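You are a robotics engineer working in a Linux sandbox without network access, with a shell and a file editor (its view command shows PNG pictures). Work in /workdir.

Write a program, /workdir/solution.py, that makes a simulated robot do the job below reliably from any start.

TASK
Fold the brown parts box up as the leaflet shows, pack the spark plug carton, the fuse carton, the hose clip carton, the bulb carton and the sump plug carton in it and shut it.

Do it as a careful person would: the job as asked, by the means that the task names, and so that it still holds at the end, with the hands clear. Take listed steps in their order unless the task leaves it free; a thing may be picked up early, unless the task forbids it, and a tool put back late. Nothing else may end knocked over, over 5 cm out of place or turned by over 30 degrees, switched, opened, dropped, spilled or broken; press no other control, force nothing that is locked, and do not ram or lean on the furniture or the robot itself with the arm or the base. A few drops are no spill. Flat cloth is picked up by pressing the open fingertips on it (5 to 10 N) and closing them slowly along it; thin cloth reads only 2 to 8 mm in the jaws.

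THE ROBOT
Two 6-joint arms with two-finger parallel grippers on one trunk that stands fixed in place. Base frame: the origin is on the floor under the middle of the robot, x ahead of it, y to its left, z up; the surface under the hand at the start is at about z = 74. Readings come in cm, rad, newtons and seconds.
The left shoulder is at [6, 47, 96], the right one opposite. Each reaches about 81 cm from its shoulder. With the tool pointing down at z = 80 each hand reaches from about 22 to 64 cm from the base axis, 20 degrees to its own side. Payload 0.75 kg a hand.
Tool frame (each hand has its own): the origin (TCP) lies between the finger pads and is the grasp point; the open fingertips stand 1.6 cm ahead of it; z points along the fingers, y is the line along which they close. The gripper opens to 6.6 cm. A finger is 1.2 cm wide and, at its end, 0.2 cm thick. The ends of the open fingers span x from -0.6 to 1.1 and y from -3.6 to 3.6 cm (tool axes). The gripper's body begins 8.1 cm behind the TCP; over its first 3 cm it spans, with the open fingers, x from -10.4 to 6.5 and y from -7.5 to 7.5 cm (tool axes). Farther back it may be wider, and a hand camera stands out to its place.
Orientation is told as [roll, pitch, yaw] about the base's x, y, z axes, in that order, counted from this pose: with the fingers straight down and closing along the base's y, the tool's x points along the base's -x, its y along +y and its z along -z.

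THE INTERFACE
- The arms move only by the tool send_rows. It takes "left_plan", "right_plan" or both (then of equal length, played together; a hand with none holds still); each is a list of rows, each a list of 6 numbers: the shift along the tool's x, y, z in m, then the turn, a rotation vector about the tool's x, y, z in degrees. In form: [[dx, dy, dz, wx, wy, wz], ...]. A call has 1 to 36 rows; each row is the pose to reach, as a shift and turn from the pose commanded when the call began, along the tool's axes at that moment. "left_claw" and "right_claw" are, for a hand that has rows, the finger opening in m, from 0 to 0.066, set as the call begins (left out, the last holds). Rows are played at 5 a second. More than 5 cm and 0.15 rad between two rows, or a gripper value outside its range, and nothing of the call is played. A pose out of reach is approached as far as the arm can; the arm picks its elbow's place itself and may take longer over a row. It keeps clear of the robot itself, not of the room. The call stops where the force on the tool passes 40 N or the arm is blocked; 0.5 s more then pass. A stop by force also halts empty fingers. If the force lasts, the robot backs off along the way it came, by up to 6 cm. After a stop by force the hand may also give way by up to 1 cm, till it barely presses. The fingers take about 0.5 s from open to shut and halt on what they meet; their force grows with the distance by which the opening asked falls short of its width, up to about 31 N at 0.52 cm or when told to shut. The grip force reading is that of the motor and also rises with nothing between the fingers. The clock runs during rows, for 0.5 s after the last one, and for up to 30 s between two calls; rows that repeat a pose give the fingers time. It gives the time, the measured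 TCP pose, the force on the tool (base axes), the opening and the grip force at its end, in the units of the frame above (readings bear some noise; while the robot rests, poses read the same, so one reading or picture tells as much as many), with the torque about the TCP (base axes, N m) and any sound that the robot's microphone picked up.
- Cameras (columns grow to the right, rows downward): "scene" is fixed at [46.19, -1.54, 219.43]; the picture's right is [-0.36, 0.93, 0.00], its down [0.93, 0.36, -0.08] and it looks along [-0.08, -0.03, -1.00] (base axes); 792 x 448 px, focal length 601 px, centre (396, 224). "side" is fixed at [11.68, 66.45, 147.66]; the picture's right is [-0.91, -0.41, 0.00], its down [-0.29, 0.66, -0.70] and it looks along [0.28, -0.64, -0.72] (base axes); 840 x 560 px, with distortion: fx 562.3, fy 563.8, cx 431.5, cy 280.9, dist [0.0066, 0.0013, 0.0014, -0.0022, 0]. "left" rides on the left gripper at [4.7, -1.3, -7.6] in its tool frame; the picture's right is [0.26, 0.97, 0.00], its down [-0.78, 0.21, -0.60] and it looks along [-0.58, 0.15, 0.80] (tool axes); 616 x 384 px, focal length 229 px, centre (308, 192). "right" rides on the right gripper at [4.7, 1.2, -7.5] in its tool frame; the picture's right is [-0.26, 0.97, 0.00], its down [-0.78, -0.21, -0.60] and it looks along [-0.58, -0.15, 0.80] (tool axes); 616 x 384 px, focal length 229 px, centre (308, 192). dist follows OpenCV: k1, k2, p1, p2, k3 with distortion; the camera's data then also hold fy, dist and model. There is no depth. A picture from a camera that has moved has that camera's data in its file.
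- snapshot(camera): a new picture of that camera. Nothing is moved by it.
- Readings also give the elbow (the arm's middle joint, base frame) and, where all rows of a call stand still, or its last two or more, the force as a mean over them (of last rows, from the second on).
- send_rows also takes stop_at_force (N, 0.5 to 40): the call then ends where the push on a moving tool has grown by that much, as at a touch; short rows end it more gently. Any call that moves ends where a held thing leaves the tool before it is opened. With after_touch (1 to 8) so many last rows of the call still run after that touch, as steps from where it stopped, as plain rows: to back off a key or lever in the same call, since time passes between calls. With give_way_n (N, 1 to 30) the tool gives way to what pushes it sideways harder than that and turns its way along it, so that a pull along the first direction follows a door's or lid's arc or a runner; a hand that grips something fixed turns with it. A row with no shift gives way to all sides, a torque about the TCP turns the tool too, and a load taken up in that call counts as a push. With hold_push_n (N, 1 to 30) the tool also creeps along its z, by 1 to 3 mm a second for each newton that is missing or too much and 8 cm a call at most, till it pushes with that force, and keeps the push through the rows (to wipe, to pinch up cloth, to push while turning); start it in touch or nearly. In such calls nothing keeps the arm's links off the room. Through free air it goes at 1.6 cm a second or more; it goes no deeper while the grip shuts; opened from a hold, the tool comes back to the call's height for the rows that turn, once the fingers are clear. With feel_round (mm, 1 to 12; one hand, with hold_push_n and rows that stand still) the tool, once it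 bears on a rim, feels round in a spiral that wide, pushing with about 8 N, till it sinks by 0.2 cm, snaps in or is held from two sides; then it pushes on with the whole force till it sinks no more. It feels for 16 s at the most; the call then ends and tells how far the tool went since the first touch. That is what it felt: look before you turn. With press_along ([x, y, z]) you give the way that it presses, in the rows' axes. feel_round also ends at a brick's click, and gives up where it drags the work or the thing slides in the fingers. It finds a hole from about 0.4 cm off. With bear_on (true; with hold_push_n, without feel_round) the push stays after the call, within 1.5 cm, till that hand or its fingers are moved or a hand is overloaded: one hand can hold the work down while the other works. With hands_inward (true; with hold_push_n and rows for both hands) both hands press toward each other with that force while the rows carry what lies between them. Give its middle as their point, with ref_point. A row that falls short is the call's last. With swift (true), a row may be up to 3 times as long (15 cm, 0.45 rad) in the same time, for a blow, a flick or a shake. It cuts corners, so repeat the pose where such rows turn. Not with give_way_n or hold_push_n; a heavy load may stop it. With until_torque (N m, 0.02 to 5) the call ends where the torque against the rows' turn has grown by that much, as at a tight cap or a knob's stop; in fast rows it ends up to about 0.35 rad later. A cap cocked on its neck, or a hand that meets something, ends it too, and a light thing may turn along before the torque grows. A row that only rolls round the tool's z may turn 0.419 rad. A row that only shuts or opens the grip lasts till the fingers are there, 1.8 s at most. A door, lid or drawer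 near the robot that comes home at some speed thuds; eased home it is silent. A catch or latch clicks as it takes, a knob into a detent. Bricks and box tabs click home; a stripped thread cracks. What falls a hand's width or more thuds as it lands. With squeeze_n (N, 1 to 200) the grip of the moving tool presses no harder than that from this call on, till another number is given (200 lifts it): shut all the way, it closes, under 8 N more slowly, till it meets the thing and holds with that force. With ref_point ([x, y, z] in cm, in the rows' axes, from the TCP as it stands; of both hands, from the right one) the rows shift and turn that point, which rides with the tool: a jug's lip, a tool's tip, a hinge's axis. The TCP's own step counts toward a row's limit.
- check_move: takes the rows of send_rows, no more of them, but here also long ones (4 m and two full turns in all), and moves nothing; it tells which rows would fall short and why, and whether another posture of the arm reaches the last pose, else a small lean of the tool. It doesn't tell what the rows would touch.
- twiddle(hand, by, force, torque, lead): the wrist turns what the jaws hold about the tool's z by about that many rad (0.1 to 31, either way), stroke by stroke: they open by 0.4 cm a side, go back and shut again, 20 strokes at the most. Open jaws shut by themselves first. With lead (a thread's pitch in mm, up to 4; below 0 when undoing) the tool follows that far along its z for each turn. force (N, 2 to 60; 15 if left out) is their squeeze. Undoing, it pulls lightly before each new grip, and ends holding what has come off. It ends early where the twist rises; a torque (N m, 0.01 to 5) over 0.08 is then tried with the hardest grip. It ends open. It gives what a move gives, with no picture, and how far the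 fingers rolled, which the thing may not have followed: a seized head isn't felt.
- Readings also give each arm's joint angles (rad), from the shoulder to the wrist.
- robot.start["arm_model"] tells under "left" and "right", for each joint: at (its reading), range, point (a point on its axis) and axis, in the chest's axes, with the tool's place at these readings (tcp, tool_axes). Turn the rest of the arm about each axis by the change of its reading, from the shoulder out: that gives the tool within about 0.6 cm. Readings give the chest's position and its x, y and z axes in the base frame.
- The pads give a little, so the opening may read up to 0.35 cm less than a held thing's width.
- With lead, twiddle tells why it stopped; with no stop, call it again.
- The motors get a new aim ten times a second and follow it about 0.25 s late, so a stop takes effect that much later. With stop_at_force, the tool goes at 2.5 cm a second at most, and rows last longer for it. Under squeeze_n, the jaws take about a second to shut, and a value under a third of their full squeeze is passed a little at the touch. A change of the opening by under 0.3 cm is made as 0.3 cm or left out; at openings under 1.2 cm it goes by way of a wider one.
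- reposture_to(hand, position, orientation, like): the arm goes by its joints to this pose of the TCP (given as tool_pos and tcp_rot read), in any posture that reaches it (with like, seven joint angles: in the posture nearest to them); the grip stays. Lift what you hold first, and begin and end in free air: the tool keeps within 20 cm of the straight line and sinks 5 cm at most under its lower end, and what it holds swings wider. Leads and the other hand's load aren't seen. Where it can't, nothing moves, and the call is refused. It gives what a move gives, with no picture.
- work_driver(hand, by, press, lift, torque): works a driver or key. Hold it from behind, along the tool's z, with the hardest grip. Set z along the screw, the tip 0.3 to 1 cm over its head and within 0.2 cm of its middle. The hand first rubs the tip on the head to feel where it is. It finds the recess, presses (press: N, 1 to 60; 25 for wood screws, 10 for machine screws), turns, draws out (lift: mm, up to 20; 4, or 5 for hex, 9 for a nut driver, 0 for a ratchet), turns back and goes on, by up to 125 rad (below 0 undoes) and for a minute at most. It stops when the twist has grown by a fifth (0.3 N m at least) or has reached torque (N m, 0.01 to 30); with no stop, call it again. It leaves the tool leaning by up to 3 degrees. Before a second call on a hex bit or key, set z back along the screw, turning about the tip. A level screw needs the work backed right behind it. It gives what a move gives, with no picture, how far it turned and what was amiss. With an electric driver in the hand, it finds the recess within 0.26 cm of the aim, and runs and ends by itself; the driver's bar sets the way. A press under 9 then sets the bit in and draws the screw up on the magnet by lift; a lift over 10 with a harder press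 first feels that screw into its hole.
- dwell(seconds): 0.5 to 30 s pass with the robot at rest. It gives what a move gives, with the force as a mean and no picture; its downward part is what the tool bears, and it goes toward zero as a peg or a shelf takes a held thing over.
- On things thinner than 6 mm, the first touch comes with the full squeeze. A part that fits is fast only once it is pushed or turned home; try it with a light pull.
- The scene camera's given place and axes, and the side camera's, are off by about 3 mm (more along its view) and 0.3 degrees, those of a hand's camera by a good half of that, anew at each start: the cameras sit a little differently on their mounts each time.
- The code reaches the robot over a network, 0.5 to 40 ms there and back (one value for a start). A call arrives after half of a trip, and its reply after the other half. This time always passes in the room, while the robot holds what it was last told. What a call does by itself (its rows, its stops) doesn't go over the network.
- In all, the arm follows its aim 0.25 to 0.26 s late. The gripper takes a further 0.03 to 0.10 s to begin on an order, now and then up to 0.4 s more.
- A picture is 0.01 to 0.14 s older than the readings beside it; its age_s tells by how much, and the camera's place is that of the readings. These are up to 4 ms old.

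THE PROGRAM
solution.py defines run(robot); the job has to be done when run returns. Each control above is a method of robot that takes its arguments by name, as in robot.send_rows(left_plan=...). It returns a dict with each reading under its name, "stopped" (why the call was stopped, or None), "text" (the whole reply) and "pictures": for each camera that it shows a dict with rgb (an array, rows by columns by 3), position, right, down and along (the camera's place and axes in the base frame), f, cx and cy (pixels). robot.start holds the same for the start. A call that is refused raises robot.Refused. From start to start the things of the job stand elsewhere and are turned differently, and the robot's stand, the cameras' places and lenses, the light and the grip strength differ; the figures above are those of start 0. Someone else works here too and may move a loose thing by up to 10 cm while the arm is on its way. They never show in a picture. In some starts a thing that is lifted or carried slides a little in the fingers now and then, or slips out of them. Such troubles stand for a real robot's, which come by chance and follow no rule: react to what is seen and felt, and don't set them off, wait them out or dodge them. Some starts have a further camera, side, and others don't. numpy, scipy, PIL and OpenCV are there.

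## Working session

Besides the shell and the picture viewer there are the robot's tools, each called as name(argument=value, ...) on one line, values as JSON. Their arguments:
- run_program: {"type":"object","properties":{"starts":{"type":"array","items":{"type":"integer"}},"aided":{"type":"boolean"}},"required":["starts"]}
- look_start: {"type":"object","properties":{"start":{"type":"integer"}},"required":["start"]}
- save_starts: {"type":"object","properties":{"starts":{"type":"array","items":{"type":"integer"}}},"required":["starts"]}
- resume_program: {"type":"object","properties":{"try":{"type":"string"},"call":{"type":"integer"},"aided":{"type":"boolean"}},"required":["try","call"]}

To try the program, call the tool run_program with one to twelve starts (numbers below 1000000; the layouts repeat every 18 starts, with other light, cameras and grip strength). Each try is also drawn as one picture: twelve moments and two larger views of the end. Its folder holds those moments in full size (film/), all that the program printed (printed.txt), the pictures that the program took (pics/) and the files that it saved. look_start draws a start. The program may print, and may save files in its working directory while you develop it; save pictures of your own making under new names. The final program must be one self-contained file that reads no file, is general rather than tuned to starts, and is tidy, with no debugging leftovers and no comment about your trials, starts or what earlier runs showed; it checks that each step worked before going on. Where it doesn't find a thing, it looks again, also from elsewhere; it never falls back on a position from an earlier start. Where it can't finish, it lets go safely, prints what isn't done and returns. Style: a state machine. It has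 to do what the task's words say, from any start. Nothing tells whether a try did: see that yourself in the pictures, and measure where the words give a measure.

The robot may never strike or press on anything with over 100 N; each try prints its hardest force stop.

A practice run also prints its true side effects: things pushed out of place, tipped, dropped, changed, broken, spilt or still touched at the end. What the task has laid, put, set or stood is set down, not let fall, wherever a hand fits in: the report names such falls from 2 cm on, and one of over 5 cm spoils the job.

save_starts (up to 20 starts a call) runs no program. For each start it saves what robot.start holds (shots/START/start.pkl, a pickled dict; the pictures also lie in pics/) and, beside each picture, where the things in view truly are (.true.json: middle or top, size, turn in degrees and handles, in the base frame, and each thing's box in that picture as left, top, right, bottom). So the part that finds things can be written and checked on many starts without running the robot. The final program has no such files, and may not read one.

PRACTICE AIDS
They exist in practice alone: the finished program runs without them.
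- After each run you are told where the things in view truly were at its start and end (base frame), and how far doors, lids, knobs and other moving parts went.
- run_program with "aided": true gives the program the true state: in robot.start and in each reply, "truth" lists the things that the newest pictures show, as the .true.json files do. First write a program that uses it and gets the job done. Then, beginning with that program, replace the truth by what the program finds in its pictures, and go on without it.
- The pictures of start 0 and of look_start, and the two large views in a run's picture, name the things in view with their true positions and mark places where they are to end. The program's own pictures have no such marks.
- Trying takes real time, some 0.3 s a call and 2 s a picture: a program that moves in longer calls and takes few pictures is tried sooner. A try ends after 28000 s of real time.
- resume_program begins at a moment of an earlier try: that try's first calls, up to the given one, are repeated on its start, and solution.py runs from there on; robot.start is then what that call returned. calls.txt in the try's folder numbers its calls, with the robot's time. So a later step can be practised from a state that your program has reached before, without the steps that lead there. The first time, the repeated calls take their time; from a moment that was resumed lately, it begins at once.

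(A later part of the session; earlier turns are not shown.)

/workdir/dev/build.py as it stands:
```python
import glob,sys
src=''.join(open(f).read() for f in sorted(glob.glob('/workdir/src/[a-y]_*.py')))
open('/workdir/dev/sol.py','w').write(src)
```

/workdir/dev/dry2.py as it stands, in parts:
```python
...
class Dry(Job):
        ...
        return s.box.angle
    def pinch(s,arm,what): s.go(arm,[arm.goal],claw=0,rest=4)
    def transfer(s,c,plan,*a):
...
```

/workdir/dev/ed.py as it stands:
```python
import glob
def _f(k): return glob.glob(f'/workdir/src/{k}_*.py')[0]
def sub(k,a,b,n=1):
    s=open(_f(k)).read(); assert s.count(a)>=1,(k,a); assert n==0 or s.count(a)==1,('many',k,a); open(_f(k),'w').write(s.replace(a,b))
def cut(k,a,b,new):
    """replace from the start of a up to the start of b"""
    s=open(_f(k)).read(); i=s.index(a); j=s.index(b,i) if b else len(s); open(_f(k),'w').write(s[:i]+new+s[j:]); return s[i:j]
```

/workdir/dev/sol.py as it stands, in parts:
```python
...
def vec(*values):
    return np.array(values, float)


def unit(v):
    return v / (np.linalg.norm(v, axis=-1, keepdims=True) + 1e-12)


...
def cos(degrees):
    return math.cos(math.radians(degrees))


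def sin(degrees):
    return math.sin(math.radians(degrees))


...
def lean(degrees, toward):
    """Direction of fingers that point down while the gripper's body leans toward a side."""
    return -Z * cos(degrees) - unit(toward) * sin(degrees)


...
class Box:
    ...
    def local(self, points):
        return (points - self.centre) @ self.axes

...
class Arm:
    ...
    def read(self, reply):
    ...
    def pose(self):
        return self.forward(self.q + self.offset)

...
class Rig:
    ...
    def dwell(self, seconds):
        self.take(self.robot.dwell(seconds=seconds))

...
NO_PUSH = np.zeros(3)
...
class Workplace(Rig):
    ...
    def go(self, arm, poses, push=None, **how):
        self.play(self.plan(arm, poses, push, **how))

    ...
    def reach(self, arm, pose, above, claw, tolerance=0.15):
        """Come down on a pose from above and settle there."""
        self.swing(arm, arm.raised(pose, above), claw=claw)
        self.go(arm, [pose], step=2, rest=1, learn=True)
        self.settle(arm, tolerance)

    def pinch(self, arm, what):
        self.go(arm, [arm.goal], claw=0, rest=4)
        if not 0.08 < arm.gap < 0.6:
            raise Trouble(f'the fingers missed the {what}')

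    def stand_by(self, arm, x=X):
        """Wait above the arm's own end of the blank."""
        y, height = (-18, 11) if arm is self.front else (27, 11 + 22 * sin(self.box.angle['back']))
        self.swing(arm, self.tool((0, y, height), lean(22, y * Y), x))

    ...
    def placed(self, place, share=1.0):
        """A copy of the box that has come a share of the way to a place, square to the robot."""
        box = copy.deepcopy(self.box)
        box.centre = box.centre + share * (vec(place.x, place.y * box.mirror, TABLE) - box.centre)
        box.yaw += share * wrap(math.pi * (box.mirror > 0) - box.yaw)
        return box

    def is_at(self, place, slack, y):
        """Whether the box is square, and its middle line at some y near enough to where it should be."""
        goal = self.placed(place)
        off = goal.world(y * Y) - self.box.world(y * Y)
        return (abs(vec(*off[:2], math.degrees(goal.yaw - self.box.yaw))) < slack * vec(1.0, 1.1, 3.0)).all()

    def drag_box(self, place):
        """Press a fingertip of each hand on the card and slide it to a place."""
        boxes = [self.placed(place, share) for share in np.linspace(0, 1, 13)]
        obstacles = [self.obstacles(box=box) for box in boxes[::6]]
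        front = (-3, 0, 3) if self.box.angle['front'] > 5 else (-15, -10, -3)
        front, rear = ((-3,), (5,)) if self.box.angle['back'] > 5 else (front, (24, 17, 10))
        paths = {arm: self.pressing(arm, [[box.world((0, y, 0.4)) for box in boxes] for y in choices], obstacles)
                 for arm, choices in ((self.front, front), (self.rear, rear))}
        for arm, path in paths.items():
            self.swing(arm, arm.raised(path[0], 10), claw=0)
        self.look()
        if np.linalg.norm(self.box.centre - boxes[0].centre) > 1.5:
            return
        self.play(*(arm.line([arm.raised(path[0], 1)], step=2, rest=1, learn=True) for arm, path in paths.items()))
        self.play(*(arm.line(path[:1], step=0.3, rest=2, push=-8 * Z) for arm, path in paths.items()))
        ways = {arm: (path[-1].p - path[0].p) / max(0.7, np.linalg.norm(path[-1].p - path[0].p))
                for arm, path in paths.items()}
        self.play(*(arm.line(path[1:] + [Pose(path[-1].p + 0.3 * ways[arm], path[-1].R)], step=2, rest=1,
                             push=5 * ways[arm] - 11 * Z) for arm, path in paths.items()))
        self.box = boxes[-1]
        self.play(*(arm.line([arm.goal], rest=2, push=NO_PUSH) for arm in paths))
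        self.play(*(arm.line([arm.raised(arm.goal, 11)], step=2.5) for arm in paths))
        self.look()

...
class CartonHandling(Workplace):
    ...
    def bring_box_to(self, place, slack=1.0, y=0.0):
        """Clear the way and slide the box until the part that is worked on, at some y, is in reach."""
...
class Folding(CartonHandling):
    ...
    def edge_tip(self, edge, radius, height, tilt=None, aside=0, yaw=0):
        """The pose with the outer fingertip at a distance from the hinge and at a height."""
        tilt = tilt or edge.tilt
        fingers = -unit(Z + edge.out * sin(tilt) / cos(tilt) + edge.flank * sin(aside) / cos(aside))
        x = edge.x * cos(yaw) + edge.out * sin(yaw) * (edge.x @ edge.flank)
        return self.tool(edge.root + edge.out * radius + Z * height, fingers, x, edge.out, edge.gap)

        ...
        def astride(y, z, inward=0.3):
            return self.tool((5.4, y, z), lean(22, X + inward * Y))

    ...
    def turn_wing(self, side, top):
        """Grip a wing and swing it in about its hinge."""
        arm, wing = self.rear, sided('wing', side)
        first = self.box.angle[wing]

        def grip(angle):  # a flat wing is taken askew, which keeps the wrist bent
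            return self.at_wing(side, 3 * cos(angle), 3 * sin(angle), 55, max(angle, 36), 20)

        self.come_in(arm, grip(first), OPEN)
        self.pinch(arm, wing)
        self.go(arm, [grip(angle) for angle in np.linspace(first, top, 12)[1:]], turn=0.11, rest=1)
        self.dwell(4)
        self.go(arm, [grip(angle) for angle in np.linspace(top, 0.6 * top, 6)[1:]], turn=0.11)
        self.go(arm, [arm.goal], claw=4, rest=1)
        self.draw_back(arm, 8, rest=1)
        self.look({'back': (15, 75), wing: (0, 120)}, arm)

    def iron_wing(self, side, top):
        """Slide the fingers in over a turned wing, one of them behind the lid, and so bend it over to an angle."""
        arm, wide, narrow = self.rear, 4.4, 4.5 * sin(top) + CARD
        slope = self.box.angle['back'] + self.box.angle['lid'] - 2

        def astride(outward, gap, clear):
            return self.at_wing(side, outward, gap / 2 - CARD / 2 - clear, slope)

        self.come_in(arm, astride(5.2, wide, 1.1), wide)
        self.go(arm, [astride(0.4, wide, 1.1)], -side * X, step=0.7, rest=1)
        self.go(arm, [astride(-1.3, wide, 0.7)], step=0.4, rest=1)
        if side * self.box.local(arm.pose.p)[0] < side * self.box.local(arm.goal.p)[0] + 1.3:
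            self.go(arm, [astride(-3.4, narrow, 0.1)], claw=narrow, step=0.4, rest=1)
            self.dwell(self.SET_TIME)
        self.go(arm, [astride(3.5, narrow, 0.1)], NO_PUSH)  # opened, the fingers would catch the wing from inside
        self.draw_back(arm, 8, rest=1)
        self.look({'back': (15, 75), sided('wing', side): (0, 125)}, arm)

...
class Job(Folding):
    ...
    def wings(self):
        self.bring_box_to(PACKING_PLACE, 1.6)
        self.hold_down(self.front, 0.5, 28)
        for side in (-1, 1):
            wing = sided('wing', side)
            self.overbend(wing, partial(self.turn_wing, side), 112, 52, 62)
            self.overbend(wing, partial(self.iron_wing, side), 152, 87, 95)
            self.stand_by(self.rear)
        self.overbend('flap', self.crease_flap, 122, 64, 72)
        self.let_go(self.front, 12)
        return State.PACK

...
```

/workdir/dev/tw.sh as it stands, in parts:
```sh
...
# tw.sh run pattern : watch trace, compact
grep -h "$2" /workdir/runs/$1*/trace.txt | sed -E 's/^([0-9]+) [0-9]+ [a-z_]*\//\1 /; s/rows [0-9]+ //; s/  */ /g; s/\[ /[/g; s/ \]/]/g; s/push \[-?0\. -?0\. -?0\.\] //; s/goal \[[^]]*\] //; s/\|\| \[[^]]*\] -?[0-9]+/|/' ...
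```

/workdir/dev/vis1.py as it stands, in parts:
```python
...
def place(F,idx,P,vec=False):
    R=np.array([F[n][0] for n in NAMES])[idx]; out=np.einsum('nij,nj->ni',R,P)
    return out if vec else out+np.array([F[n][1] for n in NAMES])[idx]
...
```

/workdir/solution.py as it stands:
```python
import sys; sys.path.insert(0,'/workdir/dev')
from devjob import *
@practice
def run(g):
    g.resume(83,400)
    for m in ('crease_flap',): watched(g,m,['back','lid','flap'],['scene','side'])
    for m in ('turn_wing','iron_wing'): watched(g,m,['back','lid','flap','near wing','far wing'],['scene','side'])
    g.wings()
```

```bash
cd /workdir/runs/085*; cat out.txt | cut -c1-200; grep "||" trace.txt | sed -E 's/ rows [0-9]+//; s/ push [^]]*\]//; s/wings\///' | cut -c1-170 | tail -n +13
```

```text
wings @400 t=0
  hold_down['left', 0.5, 28] @400 t=0
      look@405 box [36.13  2.05] 181.3 err [-0.07 -0.05] 0.3 
  turn_wing[-1, 112] @408 t=654
      look@438 box [36.23  1.79] 180.9 err [ 0.03 -0.11] -0.1 back=40(39.5) far wing=65(63.6)
  iron_wing[-1, 152] @438 t=675
      look@471 box [36.21  1.74] 180.6 err [ 0.01 -0.06] -0.4 back=40(39.2) far front ear=80(89.6) far wing=89(88.8)
  turn_wing[1, 112] @472 t=706
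      look@505 box [36.27  1.72] 180.7 err [ 0.07 -0.08] -0.3 back=38(37.8) near wing=63(63.0) far front ear=80(89.6)
  iron_wing[1, 152] @505 t=730
      look@538 box [36.33  1.77] 180.9 err [ 0.03 -0.03] -0.1 back=36(36.9) near wing=85(90.2) far front ear=80(89.6)
  iron_wing[1, 167] @538 t=758
      look@571 box [36.33  1.71] 180.7 err [ 0.03 -0.09] -0.3 back=34(35.3) near wing=95(99.4) far front ear=80(89.6)
  crease_flap[122] @572 t=788
      look@608 box [36.38  1.83] 181.0 err [-0.02  0.03] 0.0 back=34(34.8) flap=71(71.2) far front ear=80(89.6)
end @610 t=822 real 376 cpu 12
453 686 iron_wing r goal [-10.34  19.94  11.5 ] off [-0.18  0.08 -0.02] F [-5.23 -1.61 -2.1 ] gap 4.42 || [ 0.03 -0.11] 0 37.6 ? ? ? 98.2
456 688 iron_wing r goal [-8.64 19.68 11.81] off [-0.39  0.24 -0.1 ] F [-5.72 -1.21 -1.9 ] gap 4.42 || [ 0.03 -0.01] 0 39.2 -0.7 2.6 ? 118.9
459 690 iron_wing r goal [-6.54 19.93 11.51] off [-0.32  0.15 -0.  ] F [-4.    0.07 -0.9 ] gap 2.24 || [ 0.03 -0.01] 0 39.1 -1.4 2.4 ? 151.9
465 702 iron_wing r goal [-13.44  19.93  11.51] off [-0.09  0.11  0.08] F [2.82 0.95 0.3 ] gap 2.25 || [ 0.03 -0.01] 0 39.2 ? ? ? 88.8
468 704 iron_wing r goal [-13.44  26.33  16.31] off [-0.15  0.28 -0.03] F [-3.1   0.15 -0.9 ] gap 2.25 || [ 0.03 -0.01] 0 39.2 ? ? ? 88.8
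475 709 turn_wing r goal [15.16 23.11 18.16] off [ 0.06 -0.01 -0.22] F [-2.32 -1.78 -0.2 ] gap 6.55 || [ 0.01 -0.06] 0 39.2 ? ? ? ?
478 710 turn_wing r goal [13.91 21.42 14.18] off [-0.01  0.18 -0.29] F [0.1 0.2 1.1] gap 6.55 || [ 0.01 -0.06] 0 39.2 ? ? 0.4 ?
481 711 turn_wing r goal [13.91 21.42 14.18] off [ 0.14  0.1  -0.1 ] F [-1.1   0.11 -1.9 ] gap 6.55 || [ 0.01 -0.06] 0 39.2 ? ? 0.4 ?
484 713 turn_wing r goal [12.94 20.11 11.08] off [-0.   -0.09  0.02] F [0.32 1.6  0.  ] gap 6.55 || [ 0.01 -0.06] 0 39.2 ? ? 0.4 ?
487 715 turn_wing r goal [12.94 20.11 11.08] off [-0.21 -0.33  0.13] F [1.62 1.98 3.9 ] gap 0.48 || [ 0.01 -0.06] 0 29.1 ? ? 30.2 ?
490 720 turn_wing r goal [ 8.45 18.31 13.33] off [ 0.06 -0.4   0.16] F [ 0.1 -0.3  0.1] gap 0.25 || [ 0.01 -0.06] 0 36.8 4.0 ? 109.9 ?
496 727 turn_wing r goal [10.97 18.32 13.32] off [ 0.1  -0.26  0.03] F [ 0.48 -1.51 -0.8 ] gap 0.25 || [ 0.01 -0.06] 0 37.6 ? ? 67.0 ?
499 728 turn_wing r goal [10.97 18.32 13.32] off [ 0.11 -0.32  0.08] F [-1.12 -1.59 -0.3 ] gap 4.06 || [ 0.01 -0.06] 0 37.8 ? ? 63.0 ?
502 730 turn_wing r goal [12.03 20.57 20.93] off [ 0.04 -0.03 -0.02] F [ 1.    0.09 -2.4 ] gap 4.06 || [ 0.01 -0.06] 0 37.8 ? ? ? ?
508 734 iron_wing r goal [14.64 26.75 15.8 ] off [ 0.04 -0.08 -0.22] F [-1.    0.31  1.1 ] gap 4.45 || [-0.03 -0.08] 0 37.8 ? ? 62.9 ?
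511 736 iron_wing r goal [14.64 23.09 13.18] off [-0.02 -0.03 -0.29] F [1.42 1.68 0.9 ] gap 4.45 || [-0.03 -0.08] 0 37.8 ? ? 62.9 ?
514 736 iron_wing r goal [14.64 23.09 13.18] off [-0.02 -0.08 -0.02] F [ 0.1  0.1 -2.2] gap 4.45 || [-0.03 -0.08] 0 37.8 ? ? 62.9 ?
517 738 iron_wing r goal [14.64 20.24 11.15] off [0.04 0.03 0.05] F [0.72 1.69 1.  ] gap 4.45 || [-0.03 -0.08] 0 37.8 ? ? 62.9 ?
520 740 iron_wing r goal [ 9.84 20.24 11.15] off [0.04 0.16 0.01] F [4.62 1.65 2.2 ] gap 4.45 || [-0.03 -0.08] 0 36.0 ? ? 100.3 ?
523 742 iron_wing r goal [ 8.14 20.   11.46] off [ 0.33  0.01 -0.06] F [5.02 1.34 1.7 ] gap 4.45 || [-0.03 -0.08] 0 38.4 1.0 2.3 124.9 ?
526 744 iron_wing r goal [ 6.04 20.24 11.15] off [ 0.46  0.09 -0.17] F [5.   0.34 1.  ] gap 2.26 || [-0.03 -0.08] 0 37.0 -1.3 2.2 151.1 ?
532 756 iron_wing r goal [12.94 20.24 11.15] off [-0.02  0.02 -0.13] F [-1.9  -0.38 -1.8 ] gap 2.52 || [-0.03 -0.08] 0 36.9 ? ? 90.2 ?
535 758 iron_wing r goal [12.94 26.74 15.81] off [ 0.1   0.19 -0.17] F [-1.72 -1.68 -1.6 ] gap 2.52 || [-0.03 -0.08] 0 36.9 ? ? 90.2 ?
541 761 iron_wing r goal [14.64 27.21 15.22] off [ 0.04  0.07 -0.19] F [ 0.6  -0.01  0.2 ] gap 4.42 || [ 0.03 -0.03] 0 36.9 ? ? 90.2 ?
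544 762 iron_wing r goal [14.64 23.47 12.71] off [ 0.01 -0.02 -0.31] F [1.61 0.77 0.7 ] gap 4.42 || [ 0.03 -0.03] 0 36.9 ? ? 90.2 ?
547 763 iron_wing r goal [14.64 23.47 12.71] off [-0.06 -0.01  0.02] F [-1.11 -0.78 -1.6 ] gap 4.42 || [ 0.03 -0.03] 0 36.9 ? ? 90.2 ?
550 765 iron_wing r goal [14.64 20.57 10.75] off [-0.07  0.09  0.05] F [1.22 1.38 0.7 ] gap 4.42 || [ 0.03 -0.03] 0 36.9 ? ? 90.2 ?
553 767 iron_wing r goal [ 9.84 20.57 10.75] off [-0.17  0.1   0.02] F [3.94 2.74 2.4 ] gap 4.42 || [ 0.03 -0.03] 0 36.9 ? ? 107.9 ?
556 769 iron_wing r goal [ 8.14 20.33 11.08] off [ 0.24  0.06 -0.11] F [3.93 1.84 0.4 ] gap 4.42 || [ 0.03 -0.03] 0 39.7 -0.5 2.2 133.1 ?
559 771 iron_wing r goal [ 6.04 20.89 10.31] off [ 0.19  0.02 -0.16] F [3.91 0.34 0.7 ] gap 1.14 || [ 0.03 -0.03] 0 35.8 -2.2 2.2 167.0 ?
565 782 iron_wing r goal [12.94 20.89 10.31] off [ 0.05 -0.05 -0.1 ] F [-2.02 -1.47 -2.2 ] gap 1.17 || [ 0.03 -0.03] 0 35.3 ? ? 99.5 ?
568 784 iron_wing r goal [12.94 27.53 14.78] off [-0.04  0.04 -0.21] F [-1.52 -1.18 -1.1 ] gap 1.17 || [ 0.03 -0.03] 0 35.3 ? ? 99.4 ?
575 790 crease_flap r goal [ 3.66 31.91 17.64] off [-0.07 -0.05 -0.4 ] F [-1.79  0.42 -0.5 ] gap 5.49 || [ 0.03 -0.09] 0 35.3 ? 2.1
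578 791 crease_flap r goal [ 1.76 28.7  15.13] off [ 0.09  0.06 -0.3 ] F [1.81 0.48 0.9 ] gap 5.49 || [ 0.03 -0.09] 0 35.3 ? 2.1
581 792 crease_flap r goal [ 1.76 28.7  15.13] off [ 0.02  0.02 -0.09] F [-0.8  -0.19 -1.4 ] gap 5.49 || [ 0.03 -0.09] 0 35.3 ? 2.1
584 794 crease_flap r goal [ 0.28 26.2  13.18] off [-0.04 -0.01 -0.09] F [1.62 1.78 0.8 ] gap 5.49 || [ 0.03 -0.09] 0 35.3 ? 2.1
587 796 crease_flap r goal [ 0.28 26.2  13.18] off [-0.07 -0.04 -0.07] F [1.73 2.78 3.6 ] gap 0.18 || [ 0.03 -0.09] 0 34.3 ? 5.6
590 801 crease_flap r goal [ 0.28 19.44 12.63] off [-0.19 -0.14  0.34] F [3.65 3.86 2.5 ] gap 0.2 || [-0.07 -0.09] 0 34.6 1.8 120.5
596 814 crease_flap r goal [ 0.28 22.08 14.46] off [-0.26 -0.03  0.22] F [-1.22 -1.99  0.2 ] gap 0.18 || [-0.07 -0.09] 0 34.8 -0.8 72.6
599 815 crease_flap r goal [ 0.28 22.08 14.46] off [-0.29  0.03  0.21] F [-1.43 -2.18 -0.3 ] gap 3.98 || [-0.07 -0.09] 0 34.8 -0.8 71.2
602 816 crease_flap r goal [ 2.82 20.46 19.66] off [-0.12 -0.22  0.04] F [ 0.19 -0.5  -1.  ] gap 3.98 || [-0.07 -0.09] 0 34.8 ? 71.2
605 818 crease_flap r goal [-0.25 27.6  24.82] off [-0.1   0.17 -0.28] F [-2.21 -1.17  0.4 ] gap 3.98 || [-0.07 -0.09] 0 34.8 ? 71.2
```

```bash
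cd /workdir; cat src/e_cartons.py; sed -n '/def room_needed/,$p' src/d_workplace.py | tail -n +9
```

```text
# ---------------------------------------------------------------- handling the cartons

# Where each carton's middle is lowered into the box, the way its length lies, and how far it is then
# drawn in, so that the rim of the floor stays free for the lid's wings and flap.
Slot = namedtuple('Slot', 'x y along nudge', defaults=[0.0])
SLOTS = {'spark plug': Slot(-4.1, -2.7, X), 'fuse': Slot(5.3, -2.55, X, -0.5), 'hose clip': Slot(-0.15, 2.9, Y),
         'bulb': Slot(-5.0, 2.5, Y), 'sump plug': Slot(5.0, 2.6, Y)}
Transfer = namedtuple('Transfer', 'cost arm grip gap source target')


def combine(outer, inner):
    return Pose(outer.p + outer.R @ inner.p, outer.R @ inner.R)


class CartonHandling(Workplace):
    """Picks cartons up and sets them down, on the bench or in the box."""

    def plan_transfer(self, carton, target, snug=0.1):
        """The best way to hold a carton so that it can be taken up and set down at a target."""
        obstacles, width, best = self.obstacles(carton), carton.size[1], Transfer(math.inf, *[None] * 5)

        def options(arm, pose, grip, gaps, limit):
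            for each in (pose, Pose(pose.p, pose.R @ HALF_TURN)):
                tool = combine(each, grip)
                for gap in gaps:
                    crowding = self.crowding(arm, tool, gap, obstacles)
                    if crowding < limit:
                        strain = 0.15 * abs(arm.solve(tool)[5]) + max(0, np.linalg.norm(arm.wrist(tool)) - 56) / 3
                        yield 4 * max(crowding, 0) + strain + gaps[0] - gap, gap, each

        for pitch in (0, 15, -15, 30, -30):
            R = rot(Y * math.radians(pitch)) @ TOOL_DOWN
            grip = Pose(Z * (carton.size[2] / 2 - 0.75) + R @ (0.8 * Z - FINGERTIP), R)
            for arm in self.arms:
                picks = list(options(arm, carton.pose, grip, (min(width + 2.2, OPEN), width + 1.2), 0.1))
                places = picks and list(options(arm, target, grip, (width + 0.5,), snug))
                if places:
                    pick, place = (min(each, key=lambda option: option[0]) for each in (picks, places))
                    cost = abs(pitch) / 25 + pick[0] + place[0]
                    if cost < best.cost:
                        best = Transfer(cost, arm, grip, pick[1], pick[2], place[2])
        return best if best.arm else None

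    def travel(self, arm, pose, above, claw=None):
        """Go to some height above a pose, over whatever part of the box stands in between."""
        card, start = self.box.surface(), arm.goal
        way = np.linspace(start.p[:2], pose.p[:2], 20)
        beneath = card[cKDTree(way).query(card[:, :2])[0] < 8, 2]
        level = beneath.max(initial=TABLE + 2.5) + 4.5
        if start.p[2] < level:
            self.rise(arm, level - start.p[2])
        self.swing(arm, arm.raised(pose, max(above, level - pose.p[2])), claw=claw)
        self.go(arm, [arm.raised(pose, above)], step=2, rest=2, learn=True)

    def spot(self, arm, carton):
        """Locate a carton with a hand's camera near where it should be; tell how far off it was."""
        expected = carton.pose.p
        if not (carton.search(self.hand_picture(arm), self.bench & around(expected, 13))
                or carton.search(self.scene_picture(), self.bench)):
            raise Trouble(f'the {carton.name} carton is not where it was')
        return np.linalg.norm(carton.pose.p - expected)

    def transfer(self, carton, plan, nudge=0.0):
        """Carry a carton as planned. False if it turns out to lie elsewhere, and is left alone."""
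        arm, width = plan.arm, carton.size[1]
        self.stow_all(but=arm)
        carton.pose = plan.source
        self.travel(arm, combine(carton.pose, plan.grip), 7, plan.gap)
        if self.spot(arm, carton) > 1.2 or turn_between(carton.pose.R, plan.source.R) > 0.35:
            return False
        pick = combine(carton.pose, plan.grip)
        self.go(arm, [arm.raised(pick, 2.6)], step=2, rest=1, learn=True)
        self.settle(arm, 0.15)
        self.go(arm, [pick], step=0.7, rest=1)
        self.go(arm, [pick], claw=0, rest=4)
        if abs(arm.gap - width + 0.15) > 0.45:
            self.rise(arm, 7, claw=plan.gap)
            return False
        held = (carton.pose.p - arm.pose.p) @ arm.pose.R
        self.carrying = arm, pick
        self.travel(arm, combine(plan.target, plan.grip), 7)
        if arm.gap < width - 0.7:
            raise Trouble(f'the {carton.name} carton slipped out')
        self.set_down(carton, plan, held, nudge * self.box.axes[:, 0])
        return True

    def set_down(self, carton, plan, held, nudge):
        """Lower a held carton onto its target by feel, since it may have slid down in the fingers."""
        arm, R = plan.arm, plan.target.R @ plan.grip.R
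        nominal = Pose(plan.target.p - R @ (held * [1, 0, 1]), R)
        self.go(arm, [arm.raised(nominal, 2.8)], step=1.5, rest=1, learn=True)
        self.settle(arm, 0.12)
        for height in (1.3, 0.95, 0.6, 0.25, -0.1):
            place = arm.raised(Pose(nominal.p + nudge * (height < 1), R), height)
            self.go(arm, [place], step=0.5, rest=1)
            if arm.force[2] > 4.5:
                break
        self.carrying = None
        self.go(arm, [place], claw=carton.size[1] + 0.6, rest=3)
        self.go(arm, [arm.raised(place, 2.5)], step=0.8)
        self.rise(arm, 6, rest=1)
        carton.pose = Pose(plan.target.p + nudge, plan.target.R)
        self.spot(arm, carton)

    def put_back(self):
        """Return a carton that is still in the fingers to where it was taken from."""
        (arm, pick), self.carrying = self.carrying, None
        if arm.gap > 1.5:
            self.travel(arm, pick, 4)
            self.go(arm, [pick], step=0.7, rest=2)

    def nearest_arm(self, carton):
        return self.arms[int(carton.pose.p[1] < 0)]

    def free_spots(self, carton, keep_free):
        """Poses on the bench with room for a carton and for fingers round it, the best first."""
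        barred = keep_free | ~self.bench | (MAP_X < PLATFORM_EDGE + 5)[:, None]
        others = cKDTree(np.vstack([each.points()[:, :2] for each in self.cartons if each is not carton]))
        spots = MAP_POINTS[::4, ::4].reshape(-1, 3) + Z * carton.size[2] / 2
        spots = spots[np.linalg.norm((spots - self.nearest_arm(carton).shoulder)[:, :2], axis=1) < 56]
        with_margin = grid(*zip(-carton.size / 2 - 1, carton.size / 2 + 1), step=1.5)
        rated = []
        for axes in (carton.pose.R, np.eye(3), frame(Z, Y)):
            covered = spots[:, None] + with_margin @ axes.T
            clearance = others.query(covered[..., :2])[0].min(1)
            cost = np.linalg.norm(spots - carton.pose.p, axis=1) + 10 * (2.4 - clearance).clip(0)
            rated += [(cost[k], Pose(spots[k], axes))
                      for k in np.flatnonzero((clearance > 0.8) & ~barred[map_index(covered)].any(1))]
        poses = []
        for _, pose in sorted(rated, key=lambda each: each[0]):
            if len(poses) < 12 and all(each.R is not pose.R or np.linalg.norm(each.p - pose.p) > 4.5 for each in poses):
                poses.append(pose)
        return poses

    def set_aside(self, carton, keep_free):
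        """Move a carton to a free spot, or slide it into the open if the fingers can't get round it."""
        for spot in self.free_spots(carton, keep_free):
            plan = self.plan_transfer(carton, spot)
            if plan:
                return self.transfer(carton, plan)
        return self.slide(carton)

    def slide(self, carton):
        """Press a fingertip on a carton and draw it some way into the open, along its length lest it roll."""
        arm = self.nearest_arm(carton)
        obstacles, top = self.obstacles(carton), carton.pose.p + Z * carton.size[2] / 2
        shifts = [8 * rot(Z * turn) @ carton.pose.R[:, 0] for turn in np.radians((0, 30, 150, 180, 210, 330))]
        points = carton.points()
        shifts = [shift for shift in shifts if self.bench[map_index(points + shift)].all()]
        if not shifts:
            raise Trouble(f'there is no room to slide the {carton.name} carton')

        def openness(shift):
            return min(obstacles.query(points + shift / 3)[0].min() * 3, obstacles.query(points + shift)[0].min(),
                       (points + shift)[:, 0].min() - PLATFORM_EDGE - 3,
                       (66 - np.linalg.norm((top + shift - arm.shoulder)[:2])) / 2)

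        tracks = [top + ahead * unit(shift) + [0 * shift, shift]
                  for shift in sorted(shifts, key=openness, reverse=True)[:2] for ahead in (-0.9, 0, 0.9)]
        press, end = self.pressing(arm, tracks, [obstacles] * 3)
        shift = end.p - press.p
        self.stow_all(but=arm)
        self.travel(arm, press, 7, 0)
        before = carton.pose.p
        if self.spot(arm, carton) < 1.2:
            press = Pose(press.p + carton.pose.p - before, press.R)
            self.reach(arm, arm.raised(press, 1), 2, 0)
            self.go(arm, [press], step=0.3)
            self.play(arm.line([press], rest=2, push=-5 * Z))
            self.play(arm.line([Pose(press.p + shift, press.R)], step=0.7, rest=1, push=unit(shift) - 5 * Z))
            self.let_go(arm, 7)
            carton.pose = Pose(carton.pose.p + shift, carton.pose.R)
            self.spot(arm, carton)

    def clear_room(self, place):
        """Set aside the cartons that are in the way of the box at a place, or on its way there."""
        needed = self.room_needed(place)
        keep_free = needed | self.room_needed(PACKING_PLACE)
        for _ in range(3 * len(self.cartons)):
            in_the_way = [carton for carton in self.cartons
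                          if carton not in self.packed and needed[map_index(carton.points())].any()]
            if not in_the_way:
                return
            self.set_aside(in_the_way[0], keep_free)
        raise Trouble('cartons are still in the way')

    def bring_box_to(self, place, slack=1.0, y=0.0):
        """Clear the way and slide the box until the part that is worked on, at some y, is in reach."""
        for _ in range(4):
            self.clear_room(place)
            if self.is_at(place, slack, y):
                return
            self.drag_box(place)
        if not self.is_at(place, 2 * slack, y):
            raise Trouble('the box does not slide to its place')

    def lies_inside(self, carton):
        local = self.box.local(carton.points())
        return abs(local[:, 0]).max() < 9.2 and -5.2 < local[:, 1].min() and local[:, 1].max() < 6.9

    def cartons_show(self):
        """Whether the cartons' colours can be seen from above inside the box."""
        picture = self.scene_picture()
        pixels = picture.project(self.box.world(grid((-8, 8), (-4.5, 5.5), (2.5, 2.6), step=0.5)))[None]
        return sum(picture.sample(colour, pixels).mean() for colour in ('green', 'red', 'blue')) > 0.02

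    def slot(self, carton):
        """A carton's pose in the box; in the back row, midway between what stands before and behind it."""
        x, y, along, _ = SLOTS[carton.name]
        if along is Y:
            things = self.box.local(np.vstack([self.box.surface()] + [each.points() for each in self.packed]))
            lane = things[(abs(things[:, 0] - x) < carton.size[1] / 2 + 0.3) & (things[:, 2] > 1), 1]
            y = np.clip((lane[lane < y].max() + lane[lane > y].min(initial=7)) / 2, y - 0.3, y + 0.4)
        return Pose(self.box.world((x, y, CARD + carton.size[2] / 2)), frame(Z, self.box.axes @ along))

    def pack_carton(self, carton):
        for _ in range(8):
            plan = self.plan_transfer(carton, self.slot(carton), snug=0.7)
            if plan is None:
                self.set_aside(carton, self.room_needed(PACKING_PLACE))
            elif self.transfer(carton, plan, SLOTS[carton.name].nudge):
                self.look()
                if self.lies_inside(carton):
                    return self.packed.append(carton)
        raise Trouble(f'the {carton.name} carton does not go into the box')
```

```bash
cd /workdir/dev; python - <<'E'
import ast,re,collections
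s=open('sol.py').read(); t=ast.parse(s)
names=collections.Counter(re.findall(r'[A-Za-z_]\w*',s))
for n in ast.walk(t):
    if isinstance(n,(ast.FunctionDef,ast.ClassDef)) and names[n.name]<2: print('unused def',n.name)
    if isinstance(n,ast.FunctionDef):
        used={x.id for x in ast.walk(n) if isinstance(x,ast.Name) and isinstance(x.ctx,ast.Load)}
        for a in n.args.args:
            if a.arg not in used and a.arg!='self': print('unused arg',n.name,a.arg)
        for x in ast.walk(n):
            if isinstance(x,ast.Name) and isinstance(x.ctx,ast.Store) and x.id not in used and x.id!='_': print('unused var',n.name,x.id)
for n in t.body:
    if isinstance(n,ast.Assign):
        for x in ast.walk(n):
            if isinstance(x,ast.Name) and isinstance(x.ctx,ast.Store) and names[x.id]<2: print('unused const',x.id)
print([i+1 for i,l in enumerate(s.split('\n')) if len(l)>120])
E
grep -n "edge_tip(\|is_at(\|bring_box_to(\|stand_by(.*,.*)" sol.py
```

```text
unused def survey
unused def front_ears
unused def front_wall
unused def back_ears
unused def back_wall
[]
927:    def stand_by(self, arm, x=X):
1098:    def is_at(self, place, slack, y):
1324:    def bring_box_to(self, place, slack=1.0, y=0.0):
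1328:            if self.is_at(place, slack, y):
1331:        if not self.is_at(place, 2 * slack, y):
1386:    def edge_tip(self, edge, radius, height, tilt=None, aside=0, yaw=0):
1404:            return self.edge_tip(edge, radius + FINGER_HALF_WIDTH * abs(sin(yaw)),
1430:        self.go(arm, [self.edge_tip(edge, length + 1.2, length * sin(lift))], step=1)
1916:        self.bring_box_to(FOLDING_PLACE)
1927:        self.bring_box_to(FOLDING_PLACE)
1936:        self.bring_box_to(FOLDING_PLACE)
1951:        self.bring_box_to(FOLDING_PLACE, 1.6)
1962:        self.bring_box_to(PACKING_PLACE)
1975:        self.bring_box_to(PACKING_PLACE, 1.6)
```

```bash
cd /workdir/dev; python - <<'E'
from ed import *
cut('d','    def is_at(self','    def drag_box','''    def is_at(self, place, slack):
        """Whether the box is square, and near enough to a place."""
        goal = self.placed(place)
        off = vec(*(goal.centre - self.box.centre)[:2], math.degrees(goal.yaw - self.box.yaw))
        return (abs(off) < slack * vec(1.0, 1.1, 3.0)).all()

''')
sub('e','''    def bring_box_to(self, place, slack=1.0, y=0.0):
        """Clear the way and slide the box until the part that is worked on, at some y, is in reach."""''','''    def bring_box_to(self, place, slack=1.0):
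        """Clear the way and slide the box to a place."""''')
sub('e','self.is_at(place, slack, y)','self.is_at(place, slack)')
sub('e','self.is_at(place, 2 * slack, y)','self.is_at(place, 2 * slack)')
sub('d','def stand_by(self, arm, x=X):','def stand_by(self, arm):')
sub('d','lean(22, y * Y), x))','lean(22, y * Y)))')
sub('f','''    def edge_tip(self, edge, radius, height, tilt=None, aside=0, yaw=0):
        """The pose with the outer fingertip at a distance from the hinge and at a height."""
        tilt = tilt or edge.tilt
        fingers = -unit(Z + edge.out * sin(tilt) / cos(tilt) + edge.flank * sin(aside) / cos(aside))
''','''    def edge_tip(self, edge, radius, height, aside=0, yaw=0):
        """The pose with the outer fingertip at a distance from the hinge and at a height."""
        fingers = -unit(Z + edge.out * sin(edge.tilt) / cos(edge.tilt) + edge.flank * sin(aside) / cos(aside))
''')
sub('d','''    def pinch(self, arm, what):
        self.go(arm, [arm.goal], claw=0, rest=4)
        if not 0.08 < arm.gap < 0.6:''','''    def pinch(self, arm, what, widest=0.6):
        self.go(arm, [arm.goal], claw=0, rest=4)
        if not 0.08 < arm.gap < widest:''')
sub('f','self.pinch(arm, wing)','self.pinch(arm, wing, 1.1)')
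sub('f','''        if side * self.box.local(arm.pose.p)[0] < side * self.box.local(arm.goal.p)[0] + 1.3:
            self.go(arm, [astride(-3.4, narrow, 0.1)], claw=narrow, step=0.4, rest=1)
            self.dwell(self.SET_TIME)
        self.go(arm, [astride(3.5, narrow, 0.1)], NO_PUSH)  # opened, the fingers would catch the wing from inside
''','''        if np.linalg.norm(arm.pose.p - arm.goal.p) < 1.4:
            self.go(arm, [astride(-3.4, narrow, 0.1)], claw=narrow, step=0.4, rest=1)
            self.dwell(self.SET_TIME)
        self.go(arm, [astride(3.5, narrow, 0.1)], NO_PUSH)  # if they opened now, they would catch the wing's edge
''')
sub('g','partial(self.iron_wing, side), 152, 87, 95)','partial(self.iron_wing, side), 158, 86, 94)')
E
sed -i 's/def pinch(s,arm,what):/def pinch(s,arm,what,*a):/' dry2.py
python build.py; python dry2.py 0 0 1 2 3 2>&1 | cut -c1-150; cp sol.py ../solution.py; rm -rf src_086; cp -r ../src src_086
```

```text
start 0
The box is folded, packed and shut.
  t 1014 calls 539 pics 120 cpu 22 ['spark plug:l:0.0', 'fuse:l:0.2', 'hose clip:l:0.1', 'bulb:r:0.4', 'spark plug:l:1.4', 'fuse:l:2.1', 'hose clip:l:
start 1
   sides t 271 apart 3.6 low 3.4 plat 1.9 leaf 60.2 q1 0.96 cart 1.5 
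        leaf sides:1915 bring_box_to:1327 clear_room:1321 set_aside:1277 transfer:1211 row 3/5
The box is folded, packed and shut.
  t 1023 calls 539 pics 120 cpu 17 ['fuse:l:0.7', 'hose clip:l:0.3', 'bulb:r:0.2', 'sump plug:r:0.4', 'spark plug:l:1.8', 'fuse:l:2.1', 'hose clip:l:0
start 2
The box is folded, packed and shut.
  t 948 calls 482 pics 114 cpu 18 ['sump plug:r:0.1', 'spark plug:l:1.5', 'fuse:l:2.1', 'hose clip:l:0.2', 'bulb:r:2.0', 'sump plug:r:1.3']
start 3
The box is folded, packed and shut.
  t 1025 calls 539 pics 120 cpu 22 ['spark plug:l:0.3', 'fuse:l:0.2', 'hose clip:l:0.2', 'bulb:r:0.2', 'spark plug:l:1.5', 'fuse:l:2.0', 'hose clip:l:
```

run_program(starts=[67,68,69,70,71,72,73,74,75,76,77,78], aided=false)

```text
start 67: the program ran to its end; ended at 1049 s after 631 calls; force stops 0; side effects: none; picture: runs/086_start67/film.png
truly, at the start (base frame, cm): brown parts box middle [41.0, -6.7, 74.1], turned 158.0 degrees; spark plug carton middle [63.8, 8.3, 75.1], turned -98.0 degrees; brown parts box inside top [41.0, -6.9, 74.3], turned 158.0 degrees; fuse carton middle [45.0, 23.2, 75.0], turned 165.0 degrees; hose clip carton middle [21.8, 28.9, 75.2], turned -90.0 degrees; bulb carton middle [42.5, -44.6, 75.1], turned 72.0 degrees; sump plug carton middle [25.9, -45.2, 75.1], turned -138.0 degrees; brown parts box right front ear middle [32.9, 7.3, 74.1], turned to -0.0 degrees (shut 90.0, open 0.0); brown parts box lid middle [33.7, -24.9, 74.1], turned to -0.0 degrees (shut 90.0, open 0.0); brown parts box back wall middle [37.3, -16.1, 74.1], turned to -0.0 degrees (shut 90.0, open 0.0); brown parts box left lid wing middle [44.5, -29.6, 74.1], turned to 0.0 degrees (shut 90.0, open 0.0); brown parts box lid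 flap middle [30.4, -33.4, 74.1], turned to 0.0 degrees (shut 90.0, open 0.0); brown parts box wall top middle [45.9, 5.4, 74.1], turned to -0.0 degrees (shut 90.0, open 0.0); brown parts box right lid wing middle [22.8, -20.9, 74.1], turned to 0.0 degrees (shut 90.0, open 0.0); brown parts box inner wall middle [47.0, 8.1, 74.1], turned to -0.0 degrees (shut 90.0, open 0.0); brown parts box left back ear middle [49.2, -20.8, 74.1], turned to 0.0 degrees (shut 90.0, open 0.0)
truly, at the end (base frame, cm): brown parts box middle [36.7, 2.2, 74.1], turned -179.0 degrees; spark plug carton middle [40.7, 4.9, 75.4], turned 1.0 degrees; brown parts box inside top [36.7, 2.1, 74.3], turned -179.0 degrees; fuse carton middle [32.2, 4.6, 75.3], turned -179.0 degrees; hose clip carton middle [21.8, 28.9, 75.2], turned -90.0 degrees; bulb carton middle [42.5, -44.6, 75.1], turned 72.0 degrees; sump plug carton middle [25.9, -45.2, 75.1], turned -138.0 degrees; amber lens middle [37.8, 66.2, 75.9], turned -90.0 degrees; clear lens middle [37.8, 75.9, 75.9], turned -90.0 degrees; red lens middle [37.8, 85.6, 75.9], turned -90.0 degrees; chrome bezel middle [48.8, 74.6, 76.0], turned -90.0 degrees; bezel rest middle [48.8, 74.6, 74.8], turned -90.0 degrees
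truly, parts that move: brown parts box right front ear turns from 90 (shut) to 0 (open) degrees: -0 at the start, -61.5 to 150.9 on the way, 89.6 at the end; brown parts box lid turns from 90 (shut) to 0 (open) degrees: -0 at the start, -2 to 6.3 on the way, -0 at the end; brown parts box back wall turns from 90 (shut) to 0 (open) degrees: -0 at the start, -1.6 to 90.7 on the way, 38.8 at the end; brown parts box left lid wing turns from 90 (shut) to 0 (open) degrees: 0 at the start, 0 to 151.7 on the way, 90.3 at the end; brown parts box lid flap turns from 90 (shut) to 0 (open) degrees: 0 at the start, -18.3 to 118.1 on the way, 69.5 at the end; brown parts box wall top turns from 90 (shut) to 0 (open) degrees: -0 at the start, -0.4 to 93.9 on the way, 91.6 at the end; brown parts box right lid wing turns from 90 (shut) to 0 (open) degrees: 0 at the start, 0 to 155.7 on the way, 93 at the end; brown parts box inner wall turns from 90 (shut) to 0 (open) degrees: -0 at the start, -0.1 to 140 on the way, 87.7 at the end
Could not pack the cartons: the hose clip carton is not where it was
Could not pack the cartons: the hose clip carton is not where it was
Could not pack the cartons: the hose clip carton is not where it was
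Could not pack the cartons: the hose clip carton is not where it was
Not done: pack the cartons; shut the lid

start 68: the program ran to its end; ended at 1110 s after 675 calls; force stops 0; side effects: none; picture: runs/086_start68/film.png
truly, at the start (base frame, cm): brown parts box middle [35.1, -3.8, 74.1], turned 145.0 degrees; spark plug carton middle [29.3, 34.5, 75.1], turned -163.0 degrees; brown parts box inside top [35.0, -4.0, 74.3], turned 145.0 degrees; fuse carton middle [32.2, 22.2, 75.0], turned 117.0 degrees; hose clip carton middle [56.1, 22.1, 75.2], turned 164.0 degrees; bulb carton middle [35.2, -42.4, 75.1], turned 135.0 degrees; sump plug carton middle [56.4, -46.1, 75.1], turned 38.0 degrees; brown parts box left back ear middle [39.8, -19.4, 74.1], turned to 0.0 degrees (shut 90.0, open 0.0); brown parts box left side middle [45.6, -11.2, 74.1], turned to 0.0 degrees (shut 90.0, open 0.0); brown parts box back wall middle [29.3, -12.1, 74.1], turned to -0.0 degrees (shut 90.0, open 0.0); brown parts box left lid wing middle [33.2, -26.9, 74.1], turned to 0.0 degrees (shut 90.0, open 0.0); brown parts box lid middle [23.8, -19.9, 74.1], turned to -0.0 degrees (shut 90.0, open 0.0); brown parts box right front ear middle [30.4, 11.7, 74.1], turned to -0.0 degrees (shut 90.0, open 0.0); brown parts box left front ear middle [51.3, -3.0, 74.1], turned to -0.0 degrees (shut 90.0, open 0.0); brown parts box front wall middle [40.9, 4.4, 74.1], turned to -0.0 degrees (shut 90.0, open 0.0); brown parts box wall top middle [42.6, 6.9, 74.1], turned to -0.0 degrees (shut 90.0, open 0.0)
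truly, at the end (base frame, cm): brown parts box middle [35.5, 1.6, 74.1], turned -180.0 degrees; spark plug carton middle [39.7, 4.5, 75.4], turned 179.0 degrees; brown parts box inside top [35.5, 1.5, 74.3], turned -180.0 degrees; fuse carton middle [30.9, 4.1, 75.3], turned -180.0 degrees; hose clip carton middle [35.4, -1.2, 75.5], turned 90.0 degrees; bulb carton middle [40.3, -1.4, 75.4], turned -90.0 degrees; sump plug carton middle [30.6, -1.0, 75.4], turned 91.0 degrees; amber lens middle [37.8, 66.2, 75.9], turned -90.0 degrees; chrome bezel middle [48.8, 74.6, 76.0], turned -90.0 degrees; bezel rest middle [48.8, 74.6, 74.8], turned -90.0 degrees
truly, parts that move: brown parts box left back ear turns from 90 (shut) to 0 (open) degrees: 0 at the start, -63 to 158.8 on the way, 94.2 at the end; brown parts box left side turns from 90 (shut) to 0 (open) degrees: 0 at the start, 0 to 156.3 on the way, 90.3 at the end; brown parts box back wall turns from 90 (shut) to 0 (open) degrees: -0 at the start, -1.3 to 90.6 on the way, 88.2 at the end; brown parts box left lid wing turns from 90 (shut) to 0 (open) degrees: 0 at the start, 0 to 157 on the way, 93.4 at the end; brown parts box lid turns from 90 (shut) to 0 (open) degrees: -0 at the start, -0.2 to 94.6 on the way, 94.6 at the end; brown parts box right front ear turns from 90 (shut) to 0 (open) degrees: -0 at the start, -58.5 to 150.7 on the way, 89.6 at the end; brown parts box left front ear turns from 90 (shut) to 0 (open) degrees: -0 at the start, -62.9 to 150.3 on the way, 89.6 at the end; brown parts box front wall turns from 90 (shut) to 0 (open) degrees: -0 at the start, -0 to 90.5 on the way, 89.5 at the end
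The box is folded, packed and shut.

start 69: the program ran to its end; ended at 1091 s after 667 calls; force stops 0; side effects: none; picture: runs/086_start69/film.png
truly, at the start (base frame, cm): brown parts box middle [44.2, 5.6, 74.1], turned 171.0 degrees; spark plug carton middle [38.7, 34.1, 75.1], turned -120.0 degrees; brown parts box inside top [44.2, 5.4, 74.3], turned 171.0 degrees; fuse carton middle [25.4, 27.9, 75.0], turned 162.0 degrees; hose clip carton middle [45.3, 48.1, 75.2], turned 133.0 degrees; bulb carton middle [25.6, -28.0, 75.1], turned 14.0 degrees; sump plug carton middle [58.5, -28.8, 75.1], turned 2.0 degrees; brown parts box right front ear middle [33.2, 17.5, 74.1], turned to -0.0 degrees (shut 90.0, open 0.0); brown parts box right back ear middle [30.0, -2.3, 74.1], turned to 0.0 degrees (shut 90.0, open 0.0); brown parts box right lid wing middle [29.5, -12.2, 74.1], turned to 0.0 degrees (shut 90.0, open 0.0); brown parts box wall top middle [46.3, 18.5, 74.1], turned to -0.0 degrees (shut 90.0, open 0.0); brown parts box inner wall middle [46.8, 21.4, 74.1], turned to -0.0 degrees (shut 90.0, open 0.0); brown parts box front wall middle [45.8, 15.6, 74.1], turned to -0.0 degrees (shut 90.0, open 0.0); brown parts box back wall middle [42.6, -4.3, 74.1], turned to -0.0 degrees (shut 90.0, open 0.0); brown parts box lid middle [41.1, -13.8, 74.1], turned to 0.0 degrees (shut 90.0, open 0.0); brown parts box right side middle [31.6, 7.6, 74.1], turned to 0.0 degrees (shut 90.0, open 0.0)
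truly, at the end (base frame, cm): brown parts box middle [36.2, 1.5, 74.1], turned 180.0 degrees; spark plug carton middle [40.3, 4.1, 75.4], turned 180.0 degrees; brown parts box inside top [36.2, 1.3, 74.3], turned 180.0 degrees; fuse carton middle [31.6, 3.7, 75.3], turned 0.0 degrees; hose clip carton middle [36.2, -1.7, 75.5], turned 90.0 degrees; bulb carton middle [41.2, -1.2, 75.4], turned 90.0 degrees; sump plug carton middle [31.0, -1.2, 75.4], turned 90.0 degrees; amber lens middle [37.8, 76.2, 75.9], turned -90.0 degrees; clear lens middle [37.8, 85.9, 75.9], turned -90.0 degrees
truly, parts that move: brown parts box right front ear turns from 90 (shut) to 0 (open) degrees: -0 at the start, -59.6 to 150.6 on the way, 89.6 at the end; brown parts box right back ear turns from 90 (shut) to 0 (open) degrees: 0 at the start, -62.6 to 168.1 on the way, 99.5 at the end; brown parts box right lid wing turns from 90 (shut) to 0 (open) degrees: 0 at the start, 0 to 151.6 on the way, 90.4 at the end; brown parts box wall top turns from 90 (shut) to 0 (open) degrees: -0 at the start, -0.4 to 94.9 on the way, 91.3 at the end; brown parts box inner wall turns from 90 (shut) to 0 (open) degrees: -0 at the start, -0.1 to 140.2 on the way, 87.9 at the end; brown parts box front wall turns from 90 (shut) to 0 (open) degrees: -0 at the start, -0 to 90.6 on the way, 89.5 at the end; brown parts box back wall turns from 90 (shut) to 0 (open) degrees: -0 at the start, -1.7 to 90.7 on the way, 88.6 at the end; brown parts box lid turns from 90 (shut) to 0 (open) degrees: 0 at the start, -1.6 to 94.4 on the way, 94.2 at the end
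The box is folded, packed and shut.

start 70: the program ran to its end; ended at 1150 s after 709 calls; force stops 0; side effects: none; picture: runs/086_start70/film.png
truly, at the start (base frame, cm): brown parts box middle [41.2, 6.2, 74.1], turned 162.0 degrees; spark plug carton middle [36.1, 35.3, 75.1], turned -131.0 degrees; brown parts box inside top [41.1, 6.1, 74.3], turned 162.0 degrees; fuse carton middle [25.1, 29.9, 75.0], turned -62.0 degrees; hose clip carton middle [49.1, 33.7, 75.2], turned -102.0 degrees; bulb carton middle [29.6, -40.0, 75.1], turned 147.0 degrees; sump plug carton middle [46.3, -32.6, 75.1], turned 28.0 degrees; brown parts box lid middle [35.2, -12.4, 74.1], turned to 0.0 degrees (shut 90.0, open 0.0); brown parts box inner wall middle [46.1, 21.5, 74.1], turned to -0.0 degrees (shut 90.0, open 0.0); brown parts box lid flap middle [32.4, -21.1, 74.1], turned to 0.0 degrees (shut 90.0, open 0.0); brown parts box right front ear middle [32.1, 19.7, 74.1], turned to -0.0 degrees (shut 90.0, open 0.0); brown parts box right lid wing middle [23.9, -9.2, 74.1], turned to 0.0 degrees (shut 90.0, open 0.0); brown parts box back wall middle [38.1, -3.4, 74.1], turned to -0.0 degrees (shut 90.0, open 0.0); brown parts box wall top middle [45.2, 18.7, 74.1], turned to -0.0 degrees (shut 90.0, open 0.0); brown parts box front wall middle [44.3, 15.8, 74.1], turned to -0.0 degrees (shut 90.0, open 0.0); brown parts box left lid wing middle [46.2, -16.3, 74.1], turned to 0.0 degrees (shut 90.0, open 0.0)
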